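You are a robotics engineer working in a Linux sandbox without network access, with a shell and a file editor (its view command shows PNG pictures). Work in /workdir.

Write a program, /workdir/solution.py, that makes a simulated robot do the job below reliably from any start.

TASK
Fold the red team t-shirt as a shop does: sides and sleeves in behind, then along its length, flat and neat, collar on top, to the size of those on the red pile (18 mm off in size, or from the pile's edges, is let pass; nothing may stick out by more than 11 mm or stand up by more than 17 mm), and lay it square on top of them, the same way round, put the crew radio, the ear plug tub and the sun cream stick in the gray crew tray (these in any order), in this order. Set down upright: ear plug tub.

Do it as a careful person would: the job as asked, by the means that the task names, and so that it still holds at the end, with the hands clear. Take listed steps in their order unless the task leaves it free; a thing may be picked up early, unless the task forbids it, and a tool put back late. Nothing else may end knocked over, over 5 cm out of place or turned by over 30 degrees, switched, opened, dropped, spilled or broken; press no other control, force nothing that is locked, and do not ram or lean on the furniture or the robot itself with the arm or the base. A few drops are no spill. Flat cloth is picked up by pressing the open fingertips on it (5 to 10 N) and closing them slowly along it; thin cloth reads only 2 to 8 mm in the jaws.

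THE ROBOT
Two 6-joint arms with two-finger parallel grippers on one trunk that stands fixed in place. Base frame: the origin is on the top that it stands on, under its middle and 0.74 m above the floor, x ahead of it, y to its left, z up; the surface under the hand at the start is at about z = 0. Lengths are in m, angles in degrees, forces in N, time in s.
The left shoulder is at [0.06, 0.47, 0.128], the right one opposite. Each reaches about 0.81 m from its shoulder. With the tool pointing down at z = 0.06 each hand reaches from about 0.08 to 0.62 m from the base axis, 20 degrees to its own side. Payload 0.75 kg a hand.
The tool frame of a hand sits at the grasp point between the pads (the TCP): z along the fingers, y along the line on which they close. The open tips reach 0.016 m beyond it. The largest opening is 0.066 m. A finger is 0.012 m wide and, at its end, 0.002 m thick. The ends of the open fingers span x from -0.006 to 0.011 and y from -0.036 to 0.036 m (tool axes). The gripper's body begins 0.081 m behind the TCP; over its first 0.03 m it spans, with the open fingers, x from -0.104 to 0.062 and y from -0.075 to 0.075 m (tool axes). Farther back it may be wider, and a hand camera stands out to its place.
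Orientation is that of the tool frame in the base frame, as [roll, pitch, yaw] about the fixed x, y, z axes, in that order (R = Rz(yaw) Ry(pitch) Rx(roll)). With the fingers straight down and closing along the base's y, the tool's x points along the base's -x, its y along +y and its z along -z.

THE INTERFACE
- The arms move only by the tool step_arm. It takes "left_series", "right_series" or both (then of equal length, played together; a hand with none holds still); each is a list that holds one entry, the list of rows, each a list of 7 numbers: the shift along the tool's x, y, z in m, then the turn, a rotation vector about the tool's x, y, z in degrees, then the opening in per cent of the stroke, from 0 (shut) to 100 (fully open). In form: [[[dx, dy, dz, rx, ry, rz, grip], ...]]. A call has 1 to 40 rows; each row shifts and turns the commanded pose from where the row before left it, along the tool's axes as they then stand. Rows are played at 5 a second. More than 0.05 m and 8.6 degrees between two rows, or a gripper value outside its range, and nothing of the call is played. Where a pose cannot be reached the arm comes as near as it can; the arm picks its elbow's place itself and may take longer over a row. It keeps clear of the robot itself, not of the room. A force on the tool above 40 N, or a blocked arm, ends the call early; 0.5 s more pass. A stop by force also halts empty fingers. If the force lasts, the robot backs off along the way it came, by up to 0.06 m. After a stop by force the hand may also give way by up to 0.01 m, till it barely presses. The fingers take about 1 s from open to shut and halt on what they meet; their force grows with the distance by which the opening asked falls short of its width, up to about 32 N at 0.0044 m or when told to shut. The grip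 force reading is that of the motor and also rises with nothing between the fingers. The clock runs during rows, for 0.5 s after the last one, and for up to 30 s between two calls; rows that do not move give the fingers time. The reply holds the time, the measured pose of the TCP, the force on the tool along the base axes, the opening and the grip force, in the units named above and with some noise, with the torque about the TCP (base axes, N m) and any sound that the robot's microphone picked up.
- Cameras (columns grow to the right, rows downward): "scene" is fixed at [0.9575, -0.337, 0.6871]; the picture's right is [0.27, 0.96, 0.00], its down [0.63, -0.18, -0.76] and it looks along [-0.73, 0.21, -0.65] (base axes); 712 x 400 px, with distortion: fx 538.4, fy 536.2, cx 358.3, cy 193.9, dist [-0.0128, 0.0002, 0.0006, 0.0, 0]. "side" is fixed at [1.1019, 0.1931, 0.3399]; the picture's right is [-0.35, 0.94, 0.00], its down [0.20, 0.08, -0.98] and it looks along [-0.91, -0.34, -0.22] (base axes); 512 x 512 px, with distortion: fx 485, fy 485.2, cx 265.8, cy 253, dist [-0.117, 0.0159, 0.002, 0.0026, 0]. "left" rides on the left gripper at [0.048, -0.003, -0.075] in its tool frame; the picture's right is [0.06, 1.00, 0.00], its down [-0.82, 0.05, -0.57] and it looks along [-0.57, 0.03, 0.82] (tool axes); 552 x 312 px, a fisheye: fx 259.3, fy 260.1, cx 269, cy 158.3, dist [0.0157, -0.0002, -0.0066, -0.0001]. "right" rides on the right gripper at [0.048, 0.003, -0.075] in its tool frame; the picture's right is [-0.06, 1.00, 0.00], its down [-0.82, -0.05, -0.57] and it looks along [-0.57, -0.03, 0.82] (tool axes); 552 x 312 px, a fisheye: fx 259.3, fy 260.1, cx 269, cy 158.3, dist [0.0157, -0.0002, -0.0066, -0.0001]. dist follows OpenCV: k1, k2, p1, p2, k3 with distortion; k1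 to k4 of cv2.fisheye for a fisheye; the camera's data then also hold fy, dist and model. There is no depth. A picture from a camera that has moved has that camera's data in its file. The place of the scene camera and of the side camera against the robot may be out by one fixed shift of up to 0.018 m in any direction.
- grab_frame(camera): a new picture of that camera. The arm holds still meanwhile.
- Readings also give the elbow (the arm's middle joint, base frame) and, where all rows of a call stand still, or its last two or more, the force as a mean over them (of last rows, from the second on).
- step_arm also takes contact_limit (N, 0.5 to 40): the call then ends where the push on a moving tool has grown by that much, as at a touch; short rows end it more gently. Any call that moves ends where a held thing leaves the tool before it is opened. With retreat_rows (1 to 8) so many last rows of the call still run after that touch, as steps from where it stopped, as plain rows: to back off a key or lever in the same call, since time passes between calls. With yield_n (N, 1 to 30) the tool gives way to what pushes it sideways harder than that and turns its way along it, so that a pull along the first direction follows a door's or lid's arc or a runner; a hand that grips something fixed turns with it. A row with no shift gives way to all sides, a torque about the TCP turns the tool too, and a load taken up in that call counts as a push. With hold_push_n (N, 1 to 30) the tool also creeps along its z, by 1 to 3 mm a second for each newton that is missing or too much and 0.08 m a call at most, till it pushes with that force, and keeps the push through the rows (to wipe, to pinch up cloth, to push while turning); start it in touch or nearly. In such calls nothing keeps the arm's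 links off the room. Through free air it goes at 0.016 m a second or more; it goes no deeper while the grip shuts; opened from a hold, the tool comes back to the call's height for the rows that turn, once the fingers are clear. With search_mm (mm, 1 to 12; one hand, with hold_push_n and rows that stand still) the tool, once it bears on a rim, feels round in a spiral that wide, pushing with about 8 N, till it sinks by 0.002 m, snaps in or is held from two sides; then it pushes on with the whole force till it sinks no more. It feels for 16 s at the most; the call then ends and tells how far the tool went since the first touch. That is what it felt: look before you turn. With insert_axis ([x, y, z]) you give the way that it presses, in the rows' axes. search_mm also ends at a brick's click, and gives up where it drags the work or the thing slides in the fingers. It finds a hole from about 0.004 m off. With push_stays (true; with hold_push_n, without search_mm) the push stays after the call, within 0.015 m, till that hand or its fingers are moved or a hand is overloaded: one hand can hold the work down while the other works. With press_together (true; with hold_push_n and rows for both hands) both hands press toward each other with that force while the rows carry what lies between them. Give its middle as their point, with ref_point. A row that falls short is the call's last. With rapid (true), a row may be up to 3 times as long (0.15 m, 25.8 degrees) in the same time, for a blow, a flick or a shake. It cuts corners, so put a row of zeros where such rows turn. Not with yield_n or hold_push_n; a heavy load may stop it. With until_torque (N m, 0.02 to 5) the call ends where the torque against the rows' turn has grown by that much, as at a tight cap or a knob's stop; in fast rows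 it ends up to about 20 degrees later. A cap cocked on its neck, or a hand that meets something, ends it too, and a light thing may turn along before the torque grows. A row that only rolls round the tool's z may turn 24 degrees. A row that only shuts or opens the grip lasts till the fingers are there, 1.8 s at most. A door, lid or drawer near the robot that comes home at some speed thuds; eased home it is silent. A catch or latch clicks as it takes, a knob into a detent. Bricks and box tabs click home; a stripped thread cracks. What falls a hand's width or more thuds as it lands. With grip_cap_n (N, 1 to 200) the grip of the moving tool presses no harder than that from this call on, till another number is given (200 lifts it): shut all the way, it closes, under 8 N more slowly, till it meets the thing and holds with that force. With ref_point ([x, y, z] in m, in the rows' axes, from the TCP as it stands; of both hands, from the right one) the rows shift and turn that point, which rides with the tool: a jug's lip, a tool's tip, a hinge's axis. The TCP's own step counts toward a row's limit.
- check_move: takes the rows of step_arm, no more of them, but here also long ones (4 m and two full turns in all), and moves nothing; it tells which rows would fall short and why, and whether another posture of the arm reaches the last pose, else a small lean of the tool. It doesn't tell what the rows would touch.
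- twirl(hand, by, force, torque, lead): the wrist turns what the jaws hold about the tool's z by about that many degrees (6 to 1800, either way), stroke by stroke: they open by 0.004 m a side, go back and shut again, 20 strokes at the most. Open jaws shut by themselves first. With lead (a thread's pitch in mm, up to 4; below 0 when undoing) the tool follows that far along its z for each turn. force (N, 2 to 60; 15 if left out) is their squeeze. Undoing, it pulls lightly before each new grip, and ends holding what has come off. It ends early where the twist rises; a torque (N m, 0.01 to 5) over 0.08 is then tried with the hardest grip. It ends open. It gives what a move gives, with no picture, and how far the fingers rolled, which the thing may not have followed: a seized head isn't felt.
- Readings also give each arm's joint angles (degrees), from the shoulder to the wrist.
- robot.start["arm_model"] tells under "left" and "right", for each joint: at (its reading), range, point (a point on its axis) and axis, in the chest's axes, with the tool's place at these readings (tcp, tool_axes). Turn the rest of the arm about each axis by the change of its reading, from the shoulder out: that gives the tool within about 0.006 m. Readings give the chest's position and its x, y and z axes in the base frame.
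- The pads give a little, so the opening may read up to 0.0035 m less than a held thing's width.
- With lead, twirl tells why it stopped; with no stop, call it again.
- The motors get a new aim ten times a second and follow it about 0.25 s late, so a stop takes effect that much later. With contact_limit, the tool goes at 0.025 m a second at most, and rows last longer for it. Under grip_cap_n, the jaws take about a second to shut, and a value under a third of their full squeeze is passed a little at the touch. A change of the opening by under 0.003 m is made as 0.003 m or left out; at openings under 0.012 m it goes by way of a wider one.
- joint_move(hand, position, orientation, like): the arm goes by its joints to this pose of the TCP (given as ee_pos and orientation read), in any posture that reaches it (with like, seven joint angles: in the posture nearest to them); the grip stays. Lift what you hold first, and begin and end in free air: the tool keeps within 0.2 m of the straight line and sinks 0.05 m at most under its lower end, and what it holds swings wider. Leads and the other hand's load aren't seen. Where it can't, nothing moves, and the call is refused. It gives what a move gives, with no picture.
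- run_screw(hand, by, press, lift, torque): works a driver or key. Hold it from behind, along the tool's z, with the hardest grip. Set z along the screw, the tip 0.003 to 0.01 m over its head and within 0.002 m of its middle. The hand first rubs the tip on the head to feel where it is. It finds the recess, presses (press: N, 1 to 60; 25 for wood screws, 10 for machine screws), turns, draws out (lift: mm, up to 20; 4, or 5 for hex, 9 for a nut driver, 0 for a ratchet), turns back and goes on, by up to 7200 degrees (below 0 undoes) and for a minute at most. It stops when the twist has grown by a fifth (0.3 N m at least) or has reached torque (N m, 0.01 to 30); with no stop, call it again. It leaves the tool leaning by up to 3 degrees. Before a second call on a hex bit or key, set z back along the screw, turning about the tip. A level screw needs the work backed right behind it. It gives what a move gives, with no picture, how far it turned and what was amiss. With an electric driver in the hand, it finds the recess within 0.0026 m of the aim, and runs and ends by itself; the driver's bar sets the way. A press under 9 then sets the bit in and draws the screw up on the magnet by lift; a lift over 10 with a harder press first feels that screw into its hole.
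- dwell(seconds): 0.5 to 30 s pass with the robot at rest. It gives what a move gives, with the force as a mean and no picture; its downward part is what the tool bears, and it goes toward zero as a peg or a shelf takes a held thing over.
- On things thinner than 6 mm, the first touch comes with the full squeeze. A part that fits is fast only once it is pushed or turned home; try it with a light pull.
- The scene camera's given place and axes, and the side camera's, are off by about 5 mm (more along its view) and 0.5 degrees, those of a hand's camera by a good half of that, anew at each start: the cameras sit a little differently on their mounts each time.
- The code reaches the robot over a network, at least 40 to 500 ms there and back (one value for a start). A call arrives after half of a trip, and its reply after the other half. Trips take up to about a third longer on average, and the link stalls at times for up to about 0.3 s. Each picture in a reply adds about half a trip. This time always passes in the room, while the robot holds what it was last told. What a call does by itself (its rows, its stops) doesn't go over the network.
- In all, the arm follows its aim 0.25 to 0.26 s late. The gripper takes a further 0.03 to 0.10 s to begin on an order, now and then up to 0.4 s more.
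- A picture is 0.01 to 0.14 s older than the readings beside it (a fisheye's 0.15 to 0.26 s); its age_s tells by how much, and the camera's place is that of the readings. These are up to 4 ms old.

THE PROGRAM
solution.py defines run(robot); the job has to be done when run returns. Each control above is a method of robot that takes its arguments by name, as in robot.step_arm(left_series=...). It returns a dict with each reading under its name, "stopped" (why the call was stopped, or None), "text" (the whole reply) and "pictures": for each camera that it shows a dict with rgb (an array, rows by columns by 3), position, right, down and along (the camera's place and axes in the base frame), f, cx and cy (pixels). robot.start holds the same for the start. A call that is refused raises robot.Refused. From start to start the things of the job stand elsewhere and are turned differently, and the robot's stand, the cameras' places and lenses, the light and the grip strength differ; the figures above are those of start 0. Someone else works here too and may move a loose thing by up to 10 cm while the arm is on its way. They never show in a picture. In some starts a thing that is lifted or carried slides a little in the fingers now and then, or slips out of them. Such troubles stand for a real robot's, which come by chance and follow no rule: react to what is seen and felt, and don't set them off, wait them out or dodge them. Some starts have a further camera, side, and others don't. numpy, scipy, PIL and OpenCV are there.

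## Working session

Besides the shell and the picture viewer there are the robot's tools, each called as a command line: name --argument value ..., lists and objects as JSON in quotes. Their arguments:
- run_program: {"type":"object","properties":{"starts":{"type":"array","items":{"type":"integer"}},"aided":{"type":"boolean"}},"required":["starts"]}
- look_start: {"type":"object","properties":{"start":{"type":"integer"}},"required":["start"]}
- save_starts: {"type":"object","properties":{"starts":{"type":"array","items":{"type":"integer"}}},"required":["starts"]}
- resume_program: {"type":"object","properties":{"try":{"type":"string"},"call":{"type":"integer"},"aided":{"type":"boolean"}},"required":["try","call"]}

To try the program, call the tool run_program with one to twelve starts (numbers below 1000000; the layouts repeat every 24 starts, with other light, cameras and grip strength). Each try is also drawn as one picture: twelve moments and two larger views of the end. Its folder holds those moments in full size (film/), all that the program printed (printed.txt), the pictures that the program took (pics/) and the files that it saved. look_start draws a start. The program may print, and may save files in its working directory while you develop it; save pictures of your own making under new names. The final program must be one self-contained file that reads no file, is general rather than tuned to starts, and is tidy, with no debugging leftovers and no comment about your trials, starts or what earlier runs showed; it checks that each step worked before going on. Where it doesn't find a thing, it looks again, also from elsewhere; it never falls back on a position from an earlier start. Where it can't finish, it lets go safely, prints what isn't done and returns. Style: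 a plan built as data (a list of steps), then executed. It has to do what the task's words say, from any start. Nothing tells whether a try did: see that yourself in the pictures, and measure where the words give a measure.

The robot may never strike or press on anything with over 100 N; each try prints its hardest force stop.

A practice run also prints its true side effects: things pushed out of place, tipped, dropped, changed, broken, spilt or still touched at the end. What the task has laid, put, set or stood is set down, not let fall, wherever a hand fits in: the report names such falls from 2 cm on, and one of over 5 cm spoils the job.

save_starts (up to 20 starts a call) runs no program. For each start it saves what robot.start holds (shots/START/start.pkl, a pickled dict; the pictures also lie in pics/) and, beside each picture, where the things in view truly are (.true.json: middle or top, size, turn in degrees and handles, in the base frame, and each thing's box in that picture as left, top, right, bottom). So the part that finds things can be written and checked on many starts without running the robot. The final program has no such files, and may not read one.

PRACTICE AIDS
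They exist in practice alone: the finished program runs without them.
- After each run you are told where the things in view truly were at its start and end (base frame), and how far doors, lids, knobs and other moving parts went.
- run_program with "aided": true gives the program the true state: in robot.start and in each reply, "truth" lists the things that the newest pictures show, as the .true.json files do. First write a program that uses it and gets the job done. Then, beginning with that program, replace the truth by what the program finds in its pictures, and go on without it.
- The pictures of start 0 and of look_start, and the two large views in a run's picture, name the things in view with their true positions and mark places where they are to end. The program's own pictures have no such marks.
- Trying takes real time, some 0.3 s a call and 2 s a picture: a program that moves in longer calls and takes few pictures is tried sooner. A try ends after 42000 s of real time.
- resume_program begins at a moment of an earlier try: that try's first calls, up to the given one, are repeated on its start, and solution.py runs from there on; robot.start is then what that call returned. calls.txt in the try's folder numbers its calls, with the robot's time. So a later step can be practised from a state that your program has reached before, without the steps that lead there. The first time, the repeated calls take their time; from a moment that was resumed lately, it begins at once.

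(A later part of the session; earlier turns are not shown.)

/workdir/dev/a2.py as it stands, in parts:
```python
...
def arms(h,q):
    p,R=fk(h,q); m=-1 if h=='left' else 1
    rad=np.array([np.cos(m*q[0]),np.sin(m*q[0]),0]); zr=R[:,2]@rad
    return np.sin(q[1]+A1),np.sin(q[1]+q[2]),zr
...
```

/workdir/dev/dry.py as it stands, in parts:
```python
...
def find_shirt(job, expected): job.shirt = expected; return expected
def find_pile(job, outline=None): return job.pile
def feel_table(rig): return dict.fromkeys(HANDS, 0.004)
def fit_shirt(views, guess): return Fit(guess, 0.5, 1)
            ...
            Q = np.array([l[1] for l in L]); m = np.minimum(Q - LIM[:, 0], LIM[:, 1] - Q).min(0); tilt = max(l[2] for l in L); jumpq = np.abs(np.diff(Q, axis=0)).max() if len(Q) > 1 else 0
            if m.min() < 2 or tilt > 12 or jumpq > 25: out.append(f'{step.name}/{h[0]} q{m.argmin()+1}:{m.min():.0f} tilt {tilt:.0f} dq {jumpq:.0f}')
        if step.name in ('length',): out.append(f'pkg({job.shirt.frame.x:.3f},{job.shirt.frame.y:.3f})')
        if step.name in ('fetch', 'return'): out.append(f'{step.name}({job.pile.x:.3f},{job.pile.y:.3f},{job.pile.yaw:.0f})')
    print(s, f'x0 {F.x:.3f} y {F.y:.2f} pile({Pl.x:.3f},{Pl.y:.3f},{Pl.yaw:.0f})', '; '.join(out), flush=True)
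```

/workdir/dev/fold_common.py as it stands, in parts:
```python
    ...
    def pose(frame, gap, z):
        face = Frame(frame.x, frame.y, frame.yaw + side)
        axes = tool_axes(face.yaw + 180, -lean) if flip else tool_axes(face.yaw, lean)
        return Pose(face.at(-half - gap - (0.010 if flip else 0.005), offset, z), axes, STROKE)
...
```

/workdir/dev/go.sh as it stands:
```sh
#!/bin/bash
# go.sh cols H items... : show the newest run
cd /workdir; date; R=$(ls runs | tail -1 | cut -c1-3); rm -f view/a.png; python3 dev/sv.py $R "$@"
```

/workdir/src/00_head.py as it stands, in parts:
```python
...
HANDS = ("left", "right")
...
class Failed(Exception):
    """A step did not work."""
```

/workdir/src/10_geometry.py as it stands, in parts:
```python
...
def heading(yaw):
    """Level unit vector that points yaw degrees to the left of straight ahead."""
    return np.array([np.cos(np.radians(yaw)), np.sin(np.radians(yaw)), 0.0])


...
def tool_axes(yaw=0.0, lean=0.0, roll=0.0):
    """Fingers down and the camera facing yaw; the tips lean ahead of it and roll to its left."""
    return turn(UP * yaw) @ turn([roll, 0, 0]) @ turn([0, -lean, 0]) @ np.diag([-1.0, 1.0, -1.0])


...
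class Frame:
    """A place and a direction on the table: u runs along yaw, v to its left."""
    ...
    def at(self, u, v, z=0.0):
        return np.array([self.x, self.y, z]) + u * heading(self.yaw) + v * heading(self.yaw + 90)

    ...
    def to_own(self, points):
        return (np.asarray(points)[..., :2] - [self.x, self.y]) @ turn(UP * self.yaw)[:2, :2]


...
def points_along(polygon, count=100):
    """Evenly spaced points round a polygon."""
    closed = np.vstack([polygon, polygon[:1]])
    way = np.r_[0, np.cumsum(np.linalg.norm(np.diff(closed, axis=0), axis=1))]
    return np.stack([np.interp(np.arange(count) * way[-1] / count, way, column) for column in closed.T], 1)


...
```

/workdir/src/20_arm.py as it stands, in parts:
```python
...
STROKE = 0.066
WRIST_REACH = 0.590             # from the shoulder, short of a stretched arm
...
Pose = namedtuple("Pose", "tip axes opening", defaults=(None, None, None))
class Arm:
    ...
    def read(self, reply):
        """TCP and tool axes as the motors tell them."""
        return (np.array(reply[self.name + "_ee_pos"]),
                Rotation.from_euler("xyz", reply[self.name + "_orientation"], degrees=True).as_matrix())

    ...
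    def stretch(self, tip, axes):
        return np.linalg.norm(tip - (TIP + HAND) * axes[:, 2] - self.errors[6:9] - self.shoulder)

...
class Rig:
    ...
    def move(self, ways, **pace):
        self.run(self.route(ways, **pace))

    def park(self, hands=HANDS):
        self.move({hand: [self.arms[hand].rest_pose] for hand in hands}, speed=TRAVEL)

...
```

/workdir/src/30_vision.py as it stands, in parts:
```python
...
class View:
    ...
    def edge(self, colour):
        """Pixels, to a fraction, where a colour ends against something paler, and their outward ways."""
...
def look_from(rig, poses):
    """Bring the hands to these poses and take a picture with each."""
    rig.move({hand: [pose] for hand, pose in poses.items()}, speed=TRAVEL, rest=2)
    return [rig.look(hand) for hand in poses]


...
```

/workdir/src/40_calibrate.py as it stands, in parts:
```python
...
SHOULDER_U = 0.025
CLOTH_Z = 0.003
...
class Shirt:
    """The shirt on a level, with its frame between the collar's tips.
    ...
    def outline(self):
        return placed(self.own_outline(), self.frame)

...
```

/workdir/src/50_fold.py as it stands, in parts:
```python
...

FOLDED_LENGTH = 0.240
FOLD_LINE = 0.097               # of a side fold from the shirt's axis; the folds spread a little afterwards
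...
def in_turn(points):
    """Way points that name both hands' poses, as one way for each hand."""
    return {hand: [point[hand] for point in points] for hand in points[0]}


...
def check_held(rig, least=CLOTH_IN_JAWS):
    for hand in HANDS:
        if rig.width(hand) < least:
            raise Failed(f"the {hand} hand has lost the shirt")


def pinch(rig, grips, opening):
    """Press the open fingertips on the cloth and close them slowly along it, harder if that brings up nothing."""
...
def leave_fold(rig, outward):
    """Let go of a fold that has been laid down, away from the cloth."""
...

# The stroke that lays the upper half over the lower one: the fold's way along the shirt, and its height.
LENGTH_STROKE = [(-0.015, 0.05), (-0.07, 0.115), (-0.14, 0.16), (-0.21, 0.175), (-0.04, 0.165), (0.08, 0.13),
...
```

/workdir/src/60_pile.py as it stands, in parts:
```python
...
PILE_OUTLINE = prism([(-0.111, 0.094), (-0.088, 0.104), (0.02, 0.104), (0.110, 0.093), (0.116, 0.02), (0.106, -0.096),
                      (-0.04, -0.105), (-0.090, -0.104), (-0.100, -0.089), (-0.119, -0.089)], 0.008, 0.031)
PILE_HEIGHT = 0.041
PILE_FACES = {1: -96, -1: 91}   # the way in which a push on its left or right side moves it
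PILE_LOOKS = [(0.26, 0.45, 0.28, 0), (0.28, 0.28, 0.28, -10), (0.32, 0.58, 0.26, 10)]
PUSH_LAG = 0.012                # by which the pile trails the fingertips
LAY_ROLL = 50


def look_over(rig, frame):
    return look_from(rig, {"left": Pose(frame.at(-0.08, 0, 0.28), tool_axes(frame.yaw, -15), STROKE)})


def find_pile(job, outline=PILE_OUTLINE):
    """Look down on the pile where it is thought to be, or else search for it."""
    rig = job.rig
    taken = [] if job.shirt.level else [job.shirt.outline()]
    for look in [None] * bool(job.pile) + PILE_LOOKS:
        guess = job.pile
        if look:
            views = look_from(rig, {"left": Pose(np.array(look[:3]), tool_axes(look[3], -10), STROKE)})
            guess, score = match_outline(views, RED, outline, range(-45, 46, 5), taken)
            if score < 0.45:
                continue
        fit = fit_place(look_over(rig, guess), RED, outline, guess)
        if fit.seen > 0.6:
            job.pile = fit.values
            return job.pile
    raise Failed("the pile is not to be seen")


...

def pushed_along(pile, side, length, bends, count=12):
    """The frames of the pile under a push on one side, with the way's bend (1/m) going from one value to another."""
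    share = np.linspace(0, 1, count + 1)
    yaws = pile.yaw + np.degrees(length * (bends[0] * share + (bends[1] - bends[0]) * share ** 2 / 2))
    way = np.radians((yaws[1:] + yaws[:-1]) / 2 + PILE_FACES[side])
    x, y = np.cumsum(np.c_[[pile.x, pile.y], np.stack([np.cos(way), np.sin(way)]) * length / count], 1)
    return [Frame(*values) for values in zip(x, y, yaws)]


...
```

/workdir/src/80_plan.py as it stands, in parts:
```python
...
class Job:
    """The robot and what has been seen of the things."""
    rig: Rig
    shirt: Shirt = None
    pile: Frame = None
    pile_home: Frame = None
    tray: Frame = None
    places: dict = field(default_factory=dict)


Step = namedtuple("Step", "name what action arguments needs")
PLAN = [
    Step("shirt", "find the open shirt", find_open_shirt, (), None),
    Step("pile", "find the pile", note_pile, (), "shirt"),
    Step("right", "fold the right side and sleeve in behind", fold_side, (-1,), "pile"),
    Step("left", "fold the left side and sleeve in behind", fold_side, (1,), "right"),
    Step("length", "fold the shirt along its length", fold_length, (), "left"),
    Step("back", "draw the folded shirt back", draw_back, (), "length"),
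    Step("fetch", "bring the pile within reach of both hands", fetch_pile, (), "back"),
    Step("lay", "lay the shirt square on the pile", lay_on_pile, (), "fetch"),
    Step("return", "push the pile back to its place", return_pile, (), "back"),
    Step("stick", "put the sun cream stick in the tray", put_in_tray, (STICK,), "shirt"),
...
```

```bash
cd /workdir && grep -vE "TRUE (crew|ear|sun|gray)" runs/042_start101/log.txt | cut -c1-220
```

```text
== shirt t=0 real=0 call=0
   match (70,50,0.0) 0.90
   open shirt (75,51,0.0) len 504 skew 0 
== pile t=71 real=65 call=43
   match (380,480,5.0) 0.89
   pile guess (380,480,5.0) fit (383,477,4.1) misfit 0.6 seen 0.97 [view 1]
== right t=79 real=72 call=48
   pinch #50 t=83.3 l [130, -49, 25] e[0, -3, 0] F[-1, 0, 3] w35.9 | r [536, -47, 27] e[-4, -2, 2] F[2, 2, 2] w35.9
   pinch #51 t=87.9 l [131, -46, 11] e[1, 0, 0] F[0, -2, -4] w3.9 | r [538, -45, 11] e[-2, 1, 0] F[2, 2, -4] w3.1
   fold_side #52 t=91.0 l [147, 113, 201] e[0, 0, 1] F[3, -8, 0] w3.9 | r [541, 50, 113] e[-4, 2, -2] F[3, 3, -3] w2.7
   fold_side #53 t=94.3 l [129, -94, 13] e[2, 3, 0] F[-1, 13, -1] w3.9 | r [539, -96, 15] e[-1, 1, 2] F[-3, -3, 2] w2.7
   shirt guess (75,-16,0.0) len 504 skew 0 -1:[100, 100, 100]
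   shirt fit   (74,-8,0.4) len 504 skew -3 -1:[97, 98, 101] misfit 0.6 seen 0.83 [view 1]
   TRUE shirt corners [[578, 175, 3], [189, 265, 2], [108, -104, 13], [577, -111, 7]] own [[580, -45, 2], [578, 175, 3], [189, 265, 2], [189, 51, 2]] neck [98, -12, 2] top 0.02
   TRUE folded team t-shirt [386, 475, 31] 94.0 0
   TRUE folded team t-shirt [386, 469, 10] 92.0 0
== left t=104 real=245 call=60
   pinch #62 t=111.8 r [125, 94, 27] e[-3, 2, 2] F[0, 1, 2] w35.9 | l [537, 91, 27] e[-1, 0, 2] F[2, -1, 3] w35.9
   pinch #63 t=116.5 r [126, 90, 12] e[-2, -2, 1] F[1, 3, -3] w5.1 | l [537, 90, 13] e[0, -1, 2] F[6, -5, -2] w4.7
   fold_side #64 t=119.7 r [141, -89, 199] e[-2, -2, 2] F[2, 6, 1] w5.1 | l [544, -30, 128] e[0, -2, 12] F[-13, 10, -2] w4.3
   fold_side #65 t=123.0 r [125, 119, 14] e[0, -1, 1] F[-1, -14, 1] w5.1 | l [536, 117, 14] e[-2, -1, 1] F[-9, 6, 0] w4.3
   shirt guess (73,35,0.4) len 504 skew -3 -1:[97, 98, 101] 1:[103, 101, 99]
   shirt fit   (77,33,-1.4) len 493 skew -1 -1:[97, 99, 111] 1:[96, 102, 110] misfit 1.1 seen 0.93 [view 1]
   TRUE shirt corners [[109, 130, 8], [104, -64, 11], [571, -93, 3], [572, 127, 6]] own [[578, -37, 2], [574, 59, 1], [182, -27, 12], [193, 90, 2]] neck [99, 27, 2] top 0.022
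   TRUE folded team t-shirt [386, 475, 31] 94.0 0
   TRUE folded team t-shirt [386, 469, 10] 92.0 0
== length t=133 real=409 call=72
   pinch #74 t=138.9 l [319, 99, 27] e[0, -1, 0] F[2, 0, 5] w40.2 | r [313, -42, 31] e[-2, 1, 4] F[0, 1, 3] w40.2
   pinch #75 t=143.9 l [317, 98, 16] e[-1, -2, 3] F[0, -1, -5] w4.7 | r [314, -42, 15] e[-1, 1, 2] F[0, 1, -5] w3.1
   fold_lengt #76 t=150.1 l [524, 94, 22] e[-4, -3, 2] F[-10, 5, 0] w4.7 | r [520, -46, 22] e[-4, 4, 2] F[-9, -6, 0] w3.1
   shirt guess (303,27,-1.4) len 240 skew 0 -1:[101, 102, 103] 1:[100, 102, 105]
   shirt fit   (304,17,1.1) len 231 skew 10 -1:[125, 98, 99] 1:[117, 114, 91] misfit 1.4 seen 0.98 [view 1]
   TRUE shirt corners [[339, 135, 6], [338, -103, 9], [528, -78, 22], [546, 117, 15]] own [[420, -28, 1], [413, 61, 1], [392, -19, 22], [361, 28, 5]] neck [323, 24, 2] top 0.041
   TRUE folded team t-shirt [386, 475, 31] 94.0 0
   TRUE folded team t-shirt [386, 469, 10] 92.0 0
== back t=161 real=602 call=83
   scoop #84 t=168.0 l [363, 137, 19] e[-2, 2, 1] F[1, 0, 3] w49.9 | r [367, -98, 18] e[-2, 0, -1] F[1, 0, 2] w49.9
   feel_table #85 t=169.3 l [363, 138, 17] e[-2, 2, 1] F[0, 1, 3] w49.9 | r [367, -97, 16] e[-2, 1, -1] F[1, -1, 5] w49.9
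   feel_table #86 t=170.6 l [363, 137, 16] e[-2, 2, 2] F[0, 5, 7] w49.9 | r [367, -98, 16] e[-2, 0, 1] F[-5, -5, 7] w49.5
   feel_table #87 t=171.9 l [363, 137, 16] e[-2, 1, 4] F[-6, 8, 12] w50.3
   scoop #88 t=176.2 l [364, 96, 14] e[-2, -2, 1] F[2, -2, 2] w4.7 | r [367, -58, 16] e[-1, 2, 2] F[2, 2, 4] w7.0
   shirt guess (304,17,1.1) len 231 skew 10 -1:[125, 98, 99] 1:[117, 114, 91]
   shirt fit   (299,19,0.7) len 234 skew 10 -1:[117, 98, 99] 1:[109, 114, 91] misfit 1.3 seen 1.00 [view 1]
   scoop #93 t=189.1 l [363, 133, 21] e[0, 1, 3] F[0, -1, 2] w49.5 | r [366, -90, 18] e[0, 2, 0] F[1, 0, 2] w49.9
   feel_table #94 t=190.4 l [363, 133, 19] e[0, 1, 3] F[2, 0, 3] w49.5 | r [365, -90, 16] e[-1, 1, 0] F[2, 0, 4] w49.9
   feel_table #95 t=191.7 l [363, 133, 16] e[0, 1, 1] F[0, 2, 5] w49.5 | r [365, -90, 16] e[-1, 1, 1] F[0, 0, 6] w49.9
   feel_table #96 t=193.0 l [363, 133, 16] e[0, 1, 3] F[1, 4, 10] w49.5
   scoop #97 t=197.5 l [363, 85, 15] e[-1, -2, 3] F[0, -1, 3] w6.2 | r [364, -45, 14] e[-1, 1, 0] F[-3, -3, 4] w8.2
   draw_back #98 t=200.5 l [166, 31, 16] e[1, -2, 1] F[0, -1, 2] w5.9 | r [166, -100, 15] e[1, 2, 0] F[1, 1, 3] w7.8
   shirt guess (99,-35,0.0) len 234 skew 10 -1:[117, 98, 99] 1:[109, 114, 91]
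   shirt fit   (99,-31,-1.7) len 239 skew 14 -1:[104, 97, 102] 1:[90, 125, 88] misfit 1.5 seen 0.99 [view 3]
   TRUE shirt corners [[137, 70, 7], [131, -139, 7], [321, -139, 13], [357, 56, 13]] own [[225, -79, 1], [229, 13, 1], [193, -68, 22], [168, -19, 1]] neck [122, -26, 2] top 0.039
   TRUE folded team t-shirt [386, 475, 31] 94.0 0
   TRUE folded team t-shirt [386, 469, 10] 92.0 0
== fetch t=212 real=880 call=105
   pile guess (383,477,4.1) fit (383,477,4.1) misfit 0.6 seen 1.00 [view 0]
   push_pile #108 t=220.9 l [421, 614, 7] e[-3, 1, 2] F[0, 2, 2] w65.5
   push_pile #109 t=227.0 l [370, 384, 8] e[3, 4, 3] F[6, 3, 1] w65.5
   pile guess (324,295,-21.9) fit (298,302,-16.8) misfit 0.7 seen 0.94 [view 1]
   TRUE shirt corners [[137, 70, 7], [131, -139, 7], [321, -139, 13], [357, 56, 13]] own [[225, -79, 1], [229, 13, 1], [193, -68, 22], [168, -19, 1]] neck [122, -26, 2] top 0.039
   TRUE folded team t-shirt [301, 300, 31] 73.0 0
   TRUE folded team t-shirt [304, 299, 10] 71.0 0
== lay t=236 real=907 call=115
   shirt guess (99,-31,-1.7) len 239 skew 14 -1:[104, 97, 102] 1:[90, 125, 88]
   shirt fit   (99,-31,-1.6) len 239 skew 15 -1:[103, 97, 102] 1:[90, 124, 89] misfit 1.3 seen 0.99 [view 1]
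   scoop #119 t=247.3 l [172, 74, 21] e[-2, 1, 2] F[0, -1, 2] w49.5 | r [167, -136, 20] e[0, -1, 1] F[1, 1, 2] w49.9
   feel_table #120 t=248.6 l [171, 75, 20] e[-2, 1, 2] F[0, -1, 2] w49.5 | r [167, -137, 17] e[0, -1, 0] F[0, 0, 2] w49.9
   feel_table #121 t=250.0 l [171, 75, 18] e[-2, 1, 3] F[-2, 0, 3] w49.1 | r [167, -137, 17] e[0, -1, 2] F[-2, -14, 15] w49.9
   feel_table #122 t=251.3 l [171, 74, 18] e[-2, 1, 5] F[-2, 13, 15] w49.9
   scoop #123 t=255.6 l [172, 35, 15] e[0, 0, 1] F[0, -1, 2] w6.2 | r [168, -96, 16] e[-1, 1, 1] F[-1, 0, 3] w7.8
   lay_on_pil #124 t=260.9 l [426, 335, 236] e[0, -3, 2] F[-7, -1, -2] w6.2 | r [384, 209, 227] e[-2, 3, -7] F[-2, -4, -1] w7.4
   lay_on_pil #125 t=264.9 l [269, 382, 58] e[2, -3, 2] F[2, 0, 3] w6.2 | r [232, 253, 59] e[4, -1, 3] F[1, 0, 3] w7.4
   shirt guess (184,336,-16.8) len 239 skew 15 -1:[103, 97, 102] 1:[90, 124, 89]
   shirt fit   (175,342,-23.9) len 260 skew 14 -1:[99, 97, 84] 1:[91, 112, 76] misfit 1.4 seen 0.69 [view 2]
Not done: lay the shirt square on the pile (the shirt does not lie square on the pile)
   TRUE shirt corners [[246, 417, 43], [179, 233, 55], [353, 108, 10], [438, 309, 53]] own [[249, 228, 43], [336, 114, 9], [348, 342, 42], [266, 303, 43]] neck [202, 330, 43] top 0.092
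   TRUE folded team t-shirt [301, 300, 31] 73.0 0
   TRUE folded team t-shirt [304, 299, 10] 71.0 0
== end t=283 real=1178 call=139
```

```bash
cd /workdir && B=0.03,0.63,-0.22,0.42 CR=0.1 dev/go.sh 4 330 right:0,1,2 left:0,1,2 length:0,1,2 back:2,3,4 lay:2,3,4,5
```

```text
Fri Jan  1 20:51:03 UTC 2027
```

View /workdir/view/a.png

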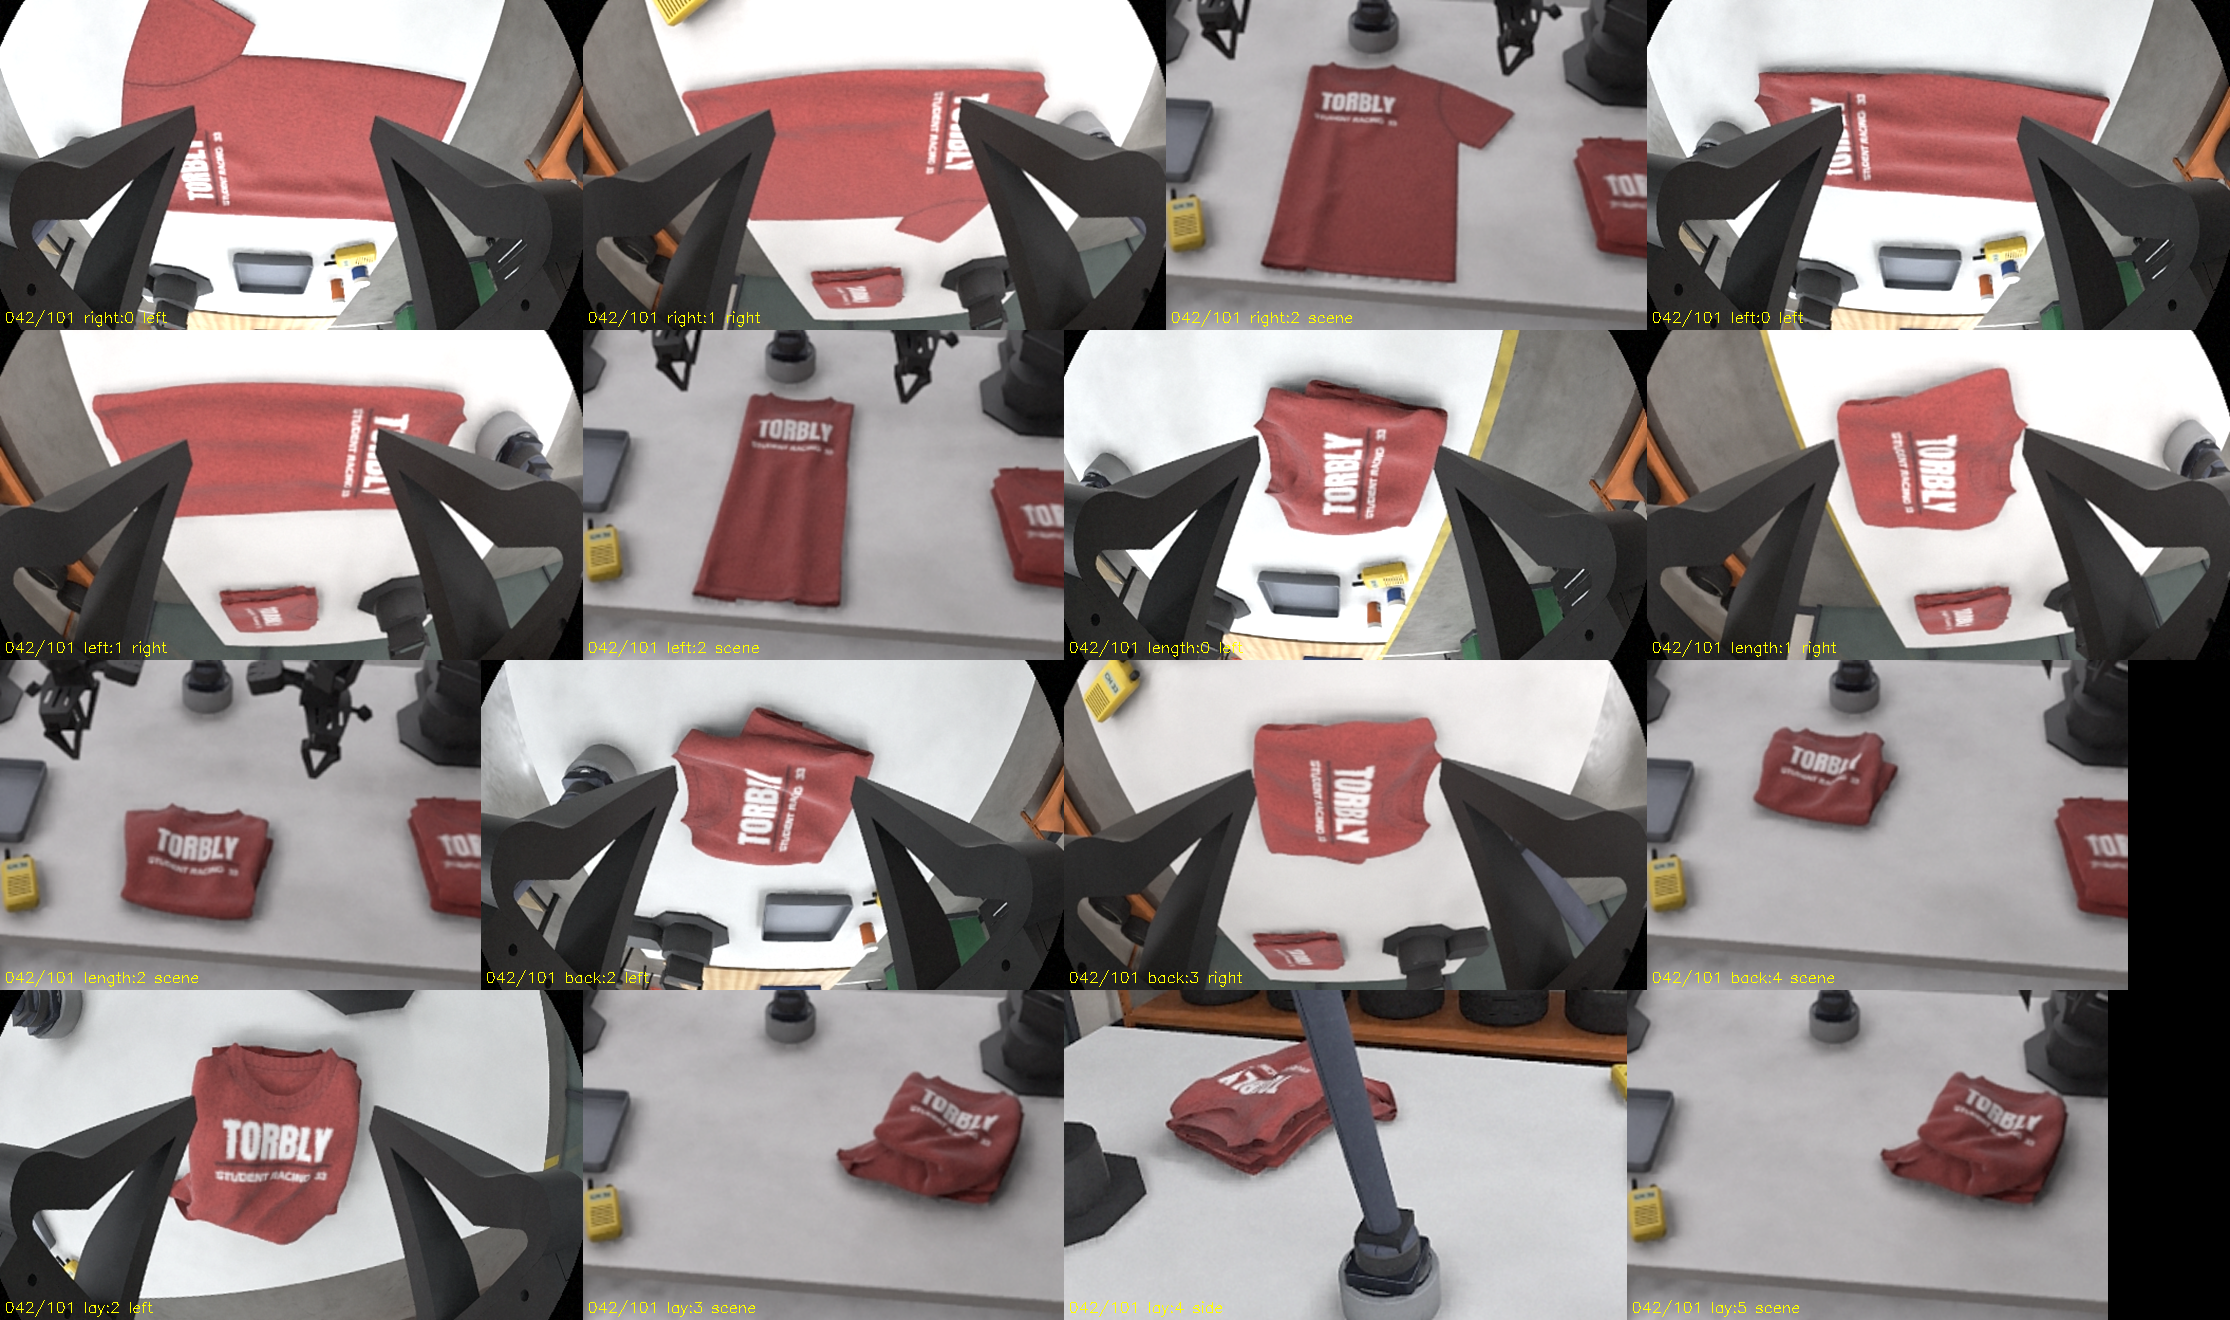

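```bash
cd /workdir && cp -r src src_old2
python3 - <<'EOF'
s=open('src/50_fold.py').read()
a=s.index('# The stroke that lays the upper half')
s=s[:a]+'''# The stroke that gathers the lower half under the upper one: the fold's way along the shirt, and its height.
GATHERING_STROKE = [(-0.012, 0.04), (-0.06, 0.09), (-0.13, 0.115), (-0.21, 0.12), (-0.13, 0.115), (-0.05, 0.08),
                    (-0.005, 0.035), (0.006, 0.02)]


def across(rig, shirt, frame, along, z, spread=0.0):
    """Both hands on a line across the shirt, each near its side and closing along the shirt."""
    return {hand: Pose(frame.at(along, arm.side * (shirt.edge(arm.side, FOLDED_LENGTH) - 0.026 + spread), z),
                       tool_axes(frame.yaw - 90 * arm.side, 25)) for hand, arm in rig.arms.items()}


def fold_length(job):
    """Lift the shirt across its middle, draw the lower half in behind the upper one and lay the fold down again."""
    rig, shirt, frame = job.rig, job.shirt, job.shirt.frame
    pinch(rig, across(rig, shirt, frame, FOLDED_LENGTH, CLOTH_Z + 0.002), 0.04)
    rig.move(in_turn([across(rig, shirt, frame, FOLDED_LENGTH + along, z, 0.002) for along, z in GATHERING_STROKE]), speed=0.17)
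    check_held(rig)
    leave_fold(rig, heading(frame.yaw))
    moved = Frame(*frame.at(0.01, 0)[:2], frame.yaw)
    edges = {side: shirt.edge(side, np.linspace(SHOULDER_U, FOLDED_LENGTH, 3)) + 0.002 for side in shirt.edges}
    find_shirt(job, Shirt(moved, FOLDED_LENGTH, edges))


'''
s=s.replace('FOLDED_LENGTH = 0.240','FOLDED_LENGTH = 0.245')
open('src/50_fold.py','w').write(s)

s=open('src/60_pile.py').read()
a=s.index('def pushed_along')
s=s[:a]+'''def pushed_along(pile, face, length, bends, count=12):
    """The frames of the pile under a push on one face, with the way's bend (1/m) going from one value to another."""
    share = np.linspace(0, 1, count + 1)
    yaws = pile.yaw + np.degrees(length * (bends[0] * share + (bends[1] - bends[0]) * share ** 2 / 2))
    way = np.radians((yaws[1:] + yaws[:-1]) / 2 + face.way)
    x, y = np.cumsum(np.c_[[pile.x, pile.y], np.stack([np.cos(way), np.sin(way)]) * length / count], 1)
    return [Frame(*values) for values in zip(x, y, yaws)]


def plan_push(pile, face, cost):
    """The push (length, first and last bend) whose frames have the least cost, and that cost."""
    def effort(push):
        return cost(pushed_along(pile, face, push[0], push[1:])) + push[0] * (1 + (push[1:] ** 2).sum() / 4)

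    starts = [np.array([length, first, last]) for length in np.arange(0.02, 0.55, 0.04)
              for first in range(-4, 5, 2) for last in range(-4, 5, 2)]
    best = optimize.minimize(effort, min(starts, key=effort), bounds=[(0, 0.55), (-4, 4), (-4, 4)], method="Nelder-Mead")
    return best.x, best.fun


def push_pile(job, face, push, most):
    """Push the pile with the open fingertips, by no more than most, and look where it has got to."""
    rig, (length, first, last) = job.rig, push
    share = min(1, most / max(length, 0.001))
    length, last = share * length, first + share * (last - first)
    frames = pushed_along(job.pile, face, length, (first, last))

    def at_face(frame, bend, gap, z):
        yaw = frame.yaw + face.way
        return Pose(frame.at(0, 0, z) - (face.depth + gap) * heading(yaw) - 0.010 * bend * heading(yaw + 90),
                    tool_axes(yaw, face.lean), STROKE)

    gaps = -PUSH_LAG * np.minimum(1, np.linspace(0, length, len(frames)) / 0.03)
    poses = [at_face(*values, 0.005) for values in zip(frames, np.linspace(first, last, len(frames)), gaps)]
    hand = "left" if rig.arms["left"].stretch(*at_face(frames[0], first, 0.03, 0.005)[:2]) < WRIST_REACH else "right"
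    if hand == "right":
        rig.park(["left"])
    rig.move({hand: [at_face(frames[0], first, 0.03, 0.14), at_face(frames[0], first, 0.022, 0.005)]}, speed=0.2)
    rig.move({hand: poses}, speed=0.08)
    rig.move({hand: [at_face(frames[-1], last, 0.02, 0.012), at_face(frames[-1], last, 0.03, 0.14)]}, speed=0.2)
    if hand == "right":
        rig.park(["right"])
    job.pile = frames[-1]
    find_pile(job)


def off_by(pile, goal, along, aside, turned):
    """The squares of how far the pile is from a goal, each in units of what may pass."""
    return ((np.r_[goal.to_own(pile.at(0, 0)), pile.yaw - goal.yaw] / [along, aside, turned]) ** 2).sum()


def fetch_pile(job):
    """Push the pile round the gathered shirt till it stands in line with it, just beyond its fold."""
    shirt = job.shirt
    job.pile_home = find_pile(job)
    goal = Frame(*shirt.frame.at(shirt.length + PILE_GAP + 0.118, 0)[:2], shirt.frame.yaw)
    keep_clear = points_along(shirt.outline()[:, :2], 40)

    def crowding(frames):
        room = min((np.abs(pile.to_own(keep_clear)) - [0.118, 0.105]).max(1).min() for pile in frames[2::2])
        return (max(0, 0.018 - room) / 0.003) ** 2

    def toward(goal, *passes):
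        return lambda frames: off_by(frames[-1], goal, *passes) + crowding(frames)

    for _ in range(12):
        along, aside = goal.to_own(job.pile.at(0, 0))
        if off_by(job.pile, goal, 0.025, 0.009, 5) < 1:
            return job.rig.park(["left"])
        face = LEFT_FACE if aside > 0 else RIGHT_FACE
        push, cost = plan_push(job.pile, face, toward(goal, 0.012, 0.004, 2))
        if cost > 2.5 and aside > 0.22 and along < 0:
            near_base = np.linalg.norm(job.pile.at(-0.115, 0)[:2] - job.rig.arms["left"].shoulder[:2]) < 0.21
            face, passes = (LEFT_FACE, (0.15, 0.01, 8)) if near_base else (NEAR_FACE, (0.005, 0.1, 4))
            push, _ = plan_push(job.pile, face, toward(Frame(*goal.at(0.01, 0.29)[:2], goal.yaw + 8), *passes))
        push_pile(job, face, push, 0.13)
    raise Failed("the pile does not get in line with the shirt")


# The fold's way onto the pile: along the pile from its middle, and the height.
LAYING_STROKE = [(-0.145, 0.06), (-0.125, 0.11), (-0.08, 0.13), (0.0, 0.14), (0.055, 0.145), (0.085, 0.11), (0.104, 0.06)]


def lay_on_pile(job):
    """Draw the fold up over the pile to its far edge. The near edge smooths out the lower half."""
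    rig, pile = job.rig, job.pile
    shirt = find_shirt(job, job.shirt)
    pinch(rig, across(rig, shirt, shirt.frame, shirt.length - 0.014, CLOTH_Z + 0.004), 0.04)
    rig.move(in_turn([across(rig, shirt, pile, along, z, 0.002) for along, z in LAYING_STROKE]), speed=0.12)
    check_held(rig)
    leave_fold(rig, heading(pile.yaw))
    job.shirt = replace(shirt, frame=Frame(*pile.at(0.118 - shirt.length, 0)[:2], pile.yaw), level=PILE_HEIGHT)
    fit = fit_shirt(look_over(rig, pile), job.shirt)
    job.shirt = fit.values
    corners = pile.to_own(job.shirt.outline())
    if fit.seen < 0.5 or np.abs(np.r_[corners.max(0), -corners.min(0)] - [0.122, 0.1075] * 2).max() > 0.018:
        raise Failed("the shirt does not lie square on the pile")


def return_pile(job):
    home = job.pile_home
    if job.shirt.level:
        job.pile_outline = np.c_[job.pile.to_own(job.shirt.outline()), job.shirt.outline()[:, 2:]]
    for _ in range(7):
        push, _ = plan_push(job.pile, RIGHT_FACE, lambda frames: off_by(frames[-1], home, 0.01, 0.01, 5))
        if push[0] < 0.008:
            break
        push_pile(job, RIGHT_FACE, push, 0.17)
    job.rig.park(["left"])
    if np.hypot(job.pile.x - home.x, job.pile.y - home.y) > 0.04 or abs(job.pile.yaw - home.yaw) > 25:
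        raise Failed("the pile is not back in its place")


'''
s=s.replace('''PILE_FACES = {1: -96, -1: 91}   # the way in which a push on its left or right side moves it
''','''PILE_GAP = 0.025                # left between the shirt's fold and the pile
# A face to push on: the way in which that moves the pile, its distance from the middle, the hand's lean.
Face = namedtuple("Face", "way depth lean")
LEFT_FACE, RIGHT_FACE, NEAR_FACE = Face(-96, 0.107, 25), Face(91, 0.107, 25), Face(-2, 0.121, 15)
''').replace("LAY_ROLL = 50\n","").replace("def find_pile(job, outline=PILE_OUTLINE):","def find_pile(job):").replace("""    rig = job.rig
    taken = []""","""    rig, outline = job.rig, job.pile_outline
    taken = []""")
open('src/60_pile.py','w').write(s)
s=open('src/80_plan.py').read()
s=s.replace('''    Step("back", "draw the folded shirt back", draw_back, (), "length"),
''','').replace('fetch_pile, (), "back"','fetch_pile, (), "length"').replace('return_pile, (), "back"','return_pile, (), "length"')
s=s.replace("    tray: Frame = None\n","    pile_outline: np.ndarray = field(default_factory=PILE_OUTLINE.copy)\n    tray: Frame = None\n")
open('src/80_plan.py','w').write(s)
s=open('dev/dry.py').read()
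s=s.replace("def find_pile(job, outline=None): return job.pile","def find_pile(job):\n    global PUSHES; PUSHES.append(f'({job.pile.x:.2f},{job.pile.y:.2f},{job.pile.yaw:.0f})'); return job.pile\nPUSHES = []")
s=s.replace("out.append(f'{step.name}({job.pile.x:.3f},{job.pile.y:.3f},{job.pile.yaw:.0f})')","out.append('\\n    ' + step.name + ''.join(PUSHES)); PUSHES.clear()").replace("tilt > 12","tilt > 16")
open('dev/dry.py','w').write(s)
EOF
time python3 dev/dry.py 5 0 8 9 13 2 20 23
```

```text
5 x0 0.077 y 0.05 pile(0.386,0.475,4) pkg(0.087,0.035); 
    fetch(0.39,0.47,4)(0.46,0.48,8)(0.47,0.35,10)(0.48,0.35,8)(0.48,0.22,6)(0.49,0.09,9)(0.49,0.03,-0); lay/l q5:8 tilt 32 dq 19; return FAILED the right hand cannot reach [0.44 0.23 0.  ]; return/r q2:-1 tilt 57 dq 59; 
    return(0.46,0.20,16)
0 x0 0.077 y 0.10 pile(0.330,0.530,27) pkg(0.087,0.035); fetch FAILED the pile does not get in line with the shirt; 
    fetch(0.33,0.53,27)(0.37,0.41,18)(0.47,0.43,8)(0.47,0.43,8)(0.47,0.43,8)(0.47,0.43,8)(0.47,0.43,8)(0.47,0.43,8)(0.47,0.43,8)(0.47,0.43,8)(0.47,0.43,8)(0.47,0.43,8)(0.47,0.43,8); lay FAILED the right hand cannot reach [0.34 0.3  0.06]; lay/r q6:-1 tilt 56 dq 136; return FAILED the pile is not back in its place; return/l q6:-3 tilt 7 dq 354; 
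    return(0.39,0.57,45)(0.38,0.59,40)
8 x0 0.077 y 0.05 pile(0.359,0.476,-20) pkg(0.087,0.035); 
    fetch(0.36,0.48,-20)(0.32,0.35,1)(0.32,0.30,7)(0.45,0.30,0)(0.49,0.30,8)(0.49,0.17,3)(0.48,0.04,0); lay/l q5:10 tilt 29 dq 17; return FAILED the right hand cannot reach [0.38 0.27 0.  ]; return/r q2:-3 tilt 57 dq 251; 
    return(0.44,0.20,20)
9 x0 0.127 y 0.10 pile(0.370,0.530,-18) pkg(0.137,0.035); 
    fetch(0.37,0.53,-18)(0.50,0.51,4)(0.50,0.38,12)(0.53,0.38,8)(0.53,0.25,7)(0.55,0.12,12)(0.54,0.03,2); lay/l q5:9 tilt 41 dq 18; lay/r q2:11 tilt 29 dq 17; return FAILED the right hand cannot reach [0.49 0.2  0.  ]; return/r q2:-1 tilt 60 dq 39; 
    return(0.50,0.20,25)
13 x0 0.127 y 0.05 pile(0.477,0.426,-3) pkg(0.137,0.035); fetch FAILED the pile does not get in line with the shirt; 
    fetch(0.48,0.43,-3)(0.52,0.43,7)(0.52,0.43,7)(0.52,0.43,7)(0.52,0.43,7)(0.52,0.43,7)(0.52,0.43,7)(0.52,0.43,7)(0.52,0.43,7)(0.52,0.43,7)(0.52,0.43,7)(0.52,0.43,7)(0.52,0.43,7); lay FAILED the right hand cannot reach [0.38 0.28 0.05]; lay/r q2:2 tilt 55 dq 111; return FAILED the pile is not back in its place; return/l q6:-3 tilt 8 dq 354; 
    return(0.52,0.44,5)
2 x0 0.077 y 0.00 pile(0.406,0.400,-1) pkg(0.087,0.035); 
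    fetch(0.41,0.40,-1)(0.47,0.40,8)(0.48,0.27,8)(0.50,0.14,14)(0.49,0.03,1); lay/l q5:8 tilt 33 dq 20; lay/r q2:15 tilt 16 dq 16; return FAILED the right hand cannot reach [0.39 0.26 0.  ]; return/r q2:-1 tilt 51 dq 56; 
    return(0.45,0.20,20)
20 x0 0.077 y 0.10 pile(0.329,0.533,24) pkg(0.087,0.035); 
    fetch(0.33,0.53,24)(0.36,0.41,17)(0.47,0.43,8)(0.48,0.30,9)(0.50,0.17,16)(0.49,0.04,0); lay/l q5:8 tilt 32 dq 19; lay/r q2:14 tilt 16 dq 16; return FAILED the right hand cannot reach [0.48 0.21 0.  ]; return/r q2:-2 tilt 60 dq 262; 
    return(0.47,0.21,14)
23 x0 0.127 y 0.10 pile(0.429,0.519,15) pkg(0.137,0.035); 
    fetch(0.43,0.52,15)(0.46,0.39,22)(0.52,0.41,7)(0.53,0.28,8)(0.54,0.15,14)(0.54,0.03,1); lay/l q5:9 tilt 40 dq 18; lay/r q2:11 tilt 29 dq 17; return FAILED the right hand cannot reach [0.53 0.18 0.  ]; return/r q2:-3 tilt 62 dq 248; 
    return(0.52,0.20,11)
real	0m11.425s
user	0m11.252s
sys	0m0.092s
```

```bash
cd /workdir && python3 - <<'EOF'
s=open('src/60_pile.py').read()
s=s.replace('''# A face to push on: the way in which that moves the pile, its distance from the middle, the hand's lean.
Face = namedtuple("Face", "way depth lean")
LEFT_FACE, RIGHT_FACE, NEAR_FACE = Face(-96, 0.107, 25), Face(91, 0.107, 25), Face(-2, 0.121, 15)
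''','''# A face to push on: the way in which that moves the pile, and how far from its middle the fingertips then are.
Face = namedtuple("Face", "way depth")
LEFT_FACE, RIGHT_FACE, NEAR_FACE = Face(-96, 0.101), Face(91, 0.101), Face(-2, 0.118)
TURNING_ARM = 0.013             # a push this far beside the middle bends the pile's way by 1/m
PUSH_TILTS = [(22, 0), (22, 18), (22, -18), (38, 0), (22, 36), (22, -36), (36, 22), (36, -22)]     # lean, roll
''').replace("PUSH_LAG = 0.012                # by which the pile trails the fingertips\n","")
a=s.index('def look_over'); b=s.index('def find_pile')
s=s[:a]+'''def look_over(rig, frame):
    """A picture from the left hand with all of the pile in it."""
    way = frame.at(0, 0) - rig.arms["left"].shoulder
    yaw, far = np.degrees(np.arctan2(way[1], way[0])), np.clip(np.hypot(*way[:2]) - 0.36, 0, 0.25)
    tip = frame.at(0, 0, 0.28 - 0.12 * far) - (0.08 + 0.36 * far) * heading(yaw)
    return look_from(rig, {"left": Pose(tip, tool_axes(yaw, 92 * far - 15), STROKE)})


'''+s[b:]
a=s.index('def push_pile'); b=s.index('def off_by')
s=s[:a]+'''def push_pile(job, face, push, most):
    """Push the pile with the shut fingertips, by no more than most, and look where it has got to."""
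    rig, (length, first, last) = job.rig, push
    share = min(1, most / max(length, 0.001))
    length, last = share * length, first + share * (last - first)
    stations = list(zip(pushed_along(job.pile, face, length, (first, last)), np.linspace(first, last, PUSH_STATIONS + 1)))

    def at_face(station, tilt, gap=0.0, z=0.006):
        pile, bend = station
        yaw = pile.yaw + face.way
        tip = pile.at(0, 0, z) - (face.depth + gap) * heading(yaw) - TURNING_ARM * bend * heading(yaw + 90)
        return Pose(tip, tool_axes(yaw, *tilt), 0)

    def reached(hand, tilt):
        poses = [at_face(stations[0], tilt, 0.025)] + [at_face(station, tilt) for station in stations[1:]]
        return np.cumprod([rig.arms[hand].stretch(pose.tip, pose.axes) < WRIST_REACH for pose in poses]).sum()

    hand, tilt = max(((hand, tilt) for hand in HANDS for tilt in PUSH_TILTS), key=lambda choice: reached(*choice))
    stations = stations[:reached(hand, tilt)]
    if len(stations) < 2:
        raise Failed("no hand reaches the side of the pile")
    if hand == "right":
        rig.park(["left"])
    rig.move({hand: [at_face(stations[0], tilt, 0.03, 0.13), at_face(stations[0], tilt, 0.025)]}, speed=0.2)
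    rig.move({hand: [at_face(station, tilt) for station in stations]}, speed=0.08, rest=1)
    rig.move({hand: [at_face(stations[-1], tilt, 0.025, 0.012), at_face(stations[-1], tilt, 0.035, 0.13)]}, speed=0.2)
    if hand == "right":
        rig.park(["right"])
    job.pile = stations[-1][0]
    find_pile(job)


'''+s[b:]
s=s.replace("def pushed_along(pile, face, length, bends, count=12):","def pushed_along(pile, face, length, bends):").replace("np.linspace(0, 1, count + 1)","np.linspace(0, 1, PUSH_STATIONS + 1)").replace("* length / count]","* length / PUSH_STATIONS]")
s=s.replace("TURNING_ARM =","PUSH_STATIONS = 10\nTURNING_ARM =",1)
a=s.index('    for _ in range(12):\n        along'); b=s.index('    raise Failed("the pile does not get in line')
s=s[:a]+'''    corner = Frame(*goal.at(0.012, 0.29)[:2], goal.yaw + 8)
    for _ in range(12):
        along, aside = goal.to_own(job.pile.at(0, 0))
        if off_by(job.pile, goal, 0.025, 0.009, 5) < 1:
            return job.rig.park(["left"])
        if aside > 0.32:
            face, cost = LEFT_FACE, toward(corner, 0.04, 0.005, 4)
        elif aside > 0.23 and along < -0.005:
            face, cost = NEAR_FACE, toward(corner, 0.005, 0.03, 3)
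        else:
            face, cost = LEFT_FACE if aside > 0 else RIGHT_FACE, toward(goal, 0.012, 0.004, 2)
        push_pile(job, face, plan_push(job.pile, face, cost), 0.13)
'''+s[b:]
s=s.replace("    return best.x, best.fun\n","    return best.x\n").replace("whose frames have the least cost, and that cost.","whose frames have the least cost.").replace("push, _ = plan_push","push = plan_push")
s=s.replace("push_pile(job, RIGHT_FACE, push, 0.17)","push_pile(job, RIGHT_FACE, push, 0.14)").replace("for _ in range(7):","for _ in range(9):")
open('src/60_pile.py','w').write(s)
s=open('dev/dry.py').read()
s=s.replace("def find_pile(job):\n    global PUSHES;","def find_pile(job):\n    global PUSHES; look_over(job.rig, job.pile);")
s=s.replace("tilt > 16","tilt > 30")
open('dev/dry.py','w').write(s)
EOF
time python3 dev/dry.py 5 0 8 9 13 2 20 23
```

```text
5 x0 0.077 y 0.05 pile(0.386,0.475,4) pkg(0.087,0.035); 
    fetch(0.39,0.47,4)(0.40,0.35,13)(0.48,0.36,8)(0.48,0.32,8)(0.48,0.19,5)(0.48,0.06,2)(0.48,0.03,0); return FAILED no hand reaches the side of the pile; 
    return(0.46,0.17,12)(0.45,0.21,14)
0 x0 0.077 y 0.10 pile(0.330,0.530,27) pkg(0.087,0.035); 
    fetch(0.33,0.53,27)(0.38,0.41,26)(0.40,0.31,9)(0.49,0.32,9)(0.49,0.19,7)(0.48,0.06,-1)(0.48,0.03,-0); return FAILED no hand reaches the side of the pile; 
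    return(0.46,0.17,11)(0.45,0.21,13)
8 x0 0.077 y 0.05 pile(0.359,0.476,-20) pkg(0.087,0.035); 
    fetch(0.36,0.48,-20)(0.33,0.35,4)(0.46,0.35,5)(0.48,0.35,8)(0.48,0.22,4)(0.48,0.09,3)(0.47,0.04,0); return/l q6:-5 tilt 3 dq 358; 
    return(0.45,0.17,18)(0.42,0.24,21)(0.38,0.37,12)(0.38,0.48,-13)
9 x0 0.127 y 0.10 pile(0.370,0.530,-18) pkg(0.137,0.035); 
    fetch(0.37,0.53,-18)(0.34,0.40,4)(0.35,0.30,9)(0.48,0.32,9)(0.54,0.32,9)(0.54,0.19,7)(0.53,0.06,-1)(0.53,0.03,-0); return FAILED no hand reaches the side of the pile; 
    return(0.51,0.13,16)
13 x0 0.127 y 0.05 pile(0.477,0.426,-3) pkg(0.137,0.035); 
    fetch(0.48,0.43,-3)(0.48,0.32,10)(0.54,0.32,10)(0.54,0.19,4)(0.53,0.07,0)(0.53,0.03,0); return FAILED no hand reaches the side of the pile; 
    return(0.51,0.17,9)(0.51,0.19,9)
2 x0 0.077 y 0.00 pile(0.406,0.400,-1) pkg(0.087,0.035); 
    fetch(0.41,0.40,-1)(0.40,0.31,8)(0.49,0.32,8)(0.49,0.19,8)(0.48,0.06,-1)(0.48,0.03,-0); return/l q6:-4 tilt 4 dq 358; 
    return(0.46,0.17,14)(0.44,0.23,15)(0.41,0.36,6)(0.41,0.40,-2)
20 x0 0.077 y 0.10 pile(0.329,0.533,24) pkg(0.087,0.035); 
    fetch(0.33,0.53,24)(0.38,0.41,26)(0.40,0.31,9)(0.49,0.32,9)(0.49,0.19,4)(0.48,0.06,4)(0.48,0.03,-0); return FAILED no hand reaches the side of the pile; 
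    return(0.46,0.17,11)(0.46,0.20,13)
23 x0 0.127 y 0.10 pile(0.429,0.519,15) pkg(0.137,0.035); 
    fetch(0.43,0.52,15)(0.46,0.39,21)(0.47,0.32,4)(0.54,0.32,8)(0.54,0.19,8)(0.53,0.06,-1)(0.53,0.03,-0); return FAILED no hand reaches the side of the pile; 
    return(0.52,0.17,8)
real	0m7.735s
user	0m7.732s
sys	0m0.086s
```

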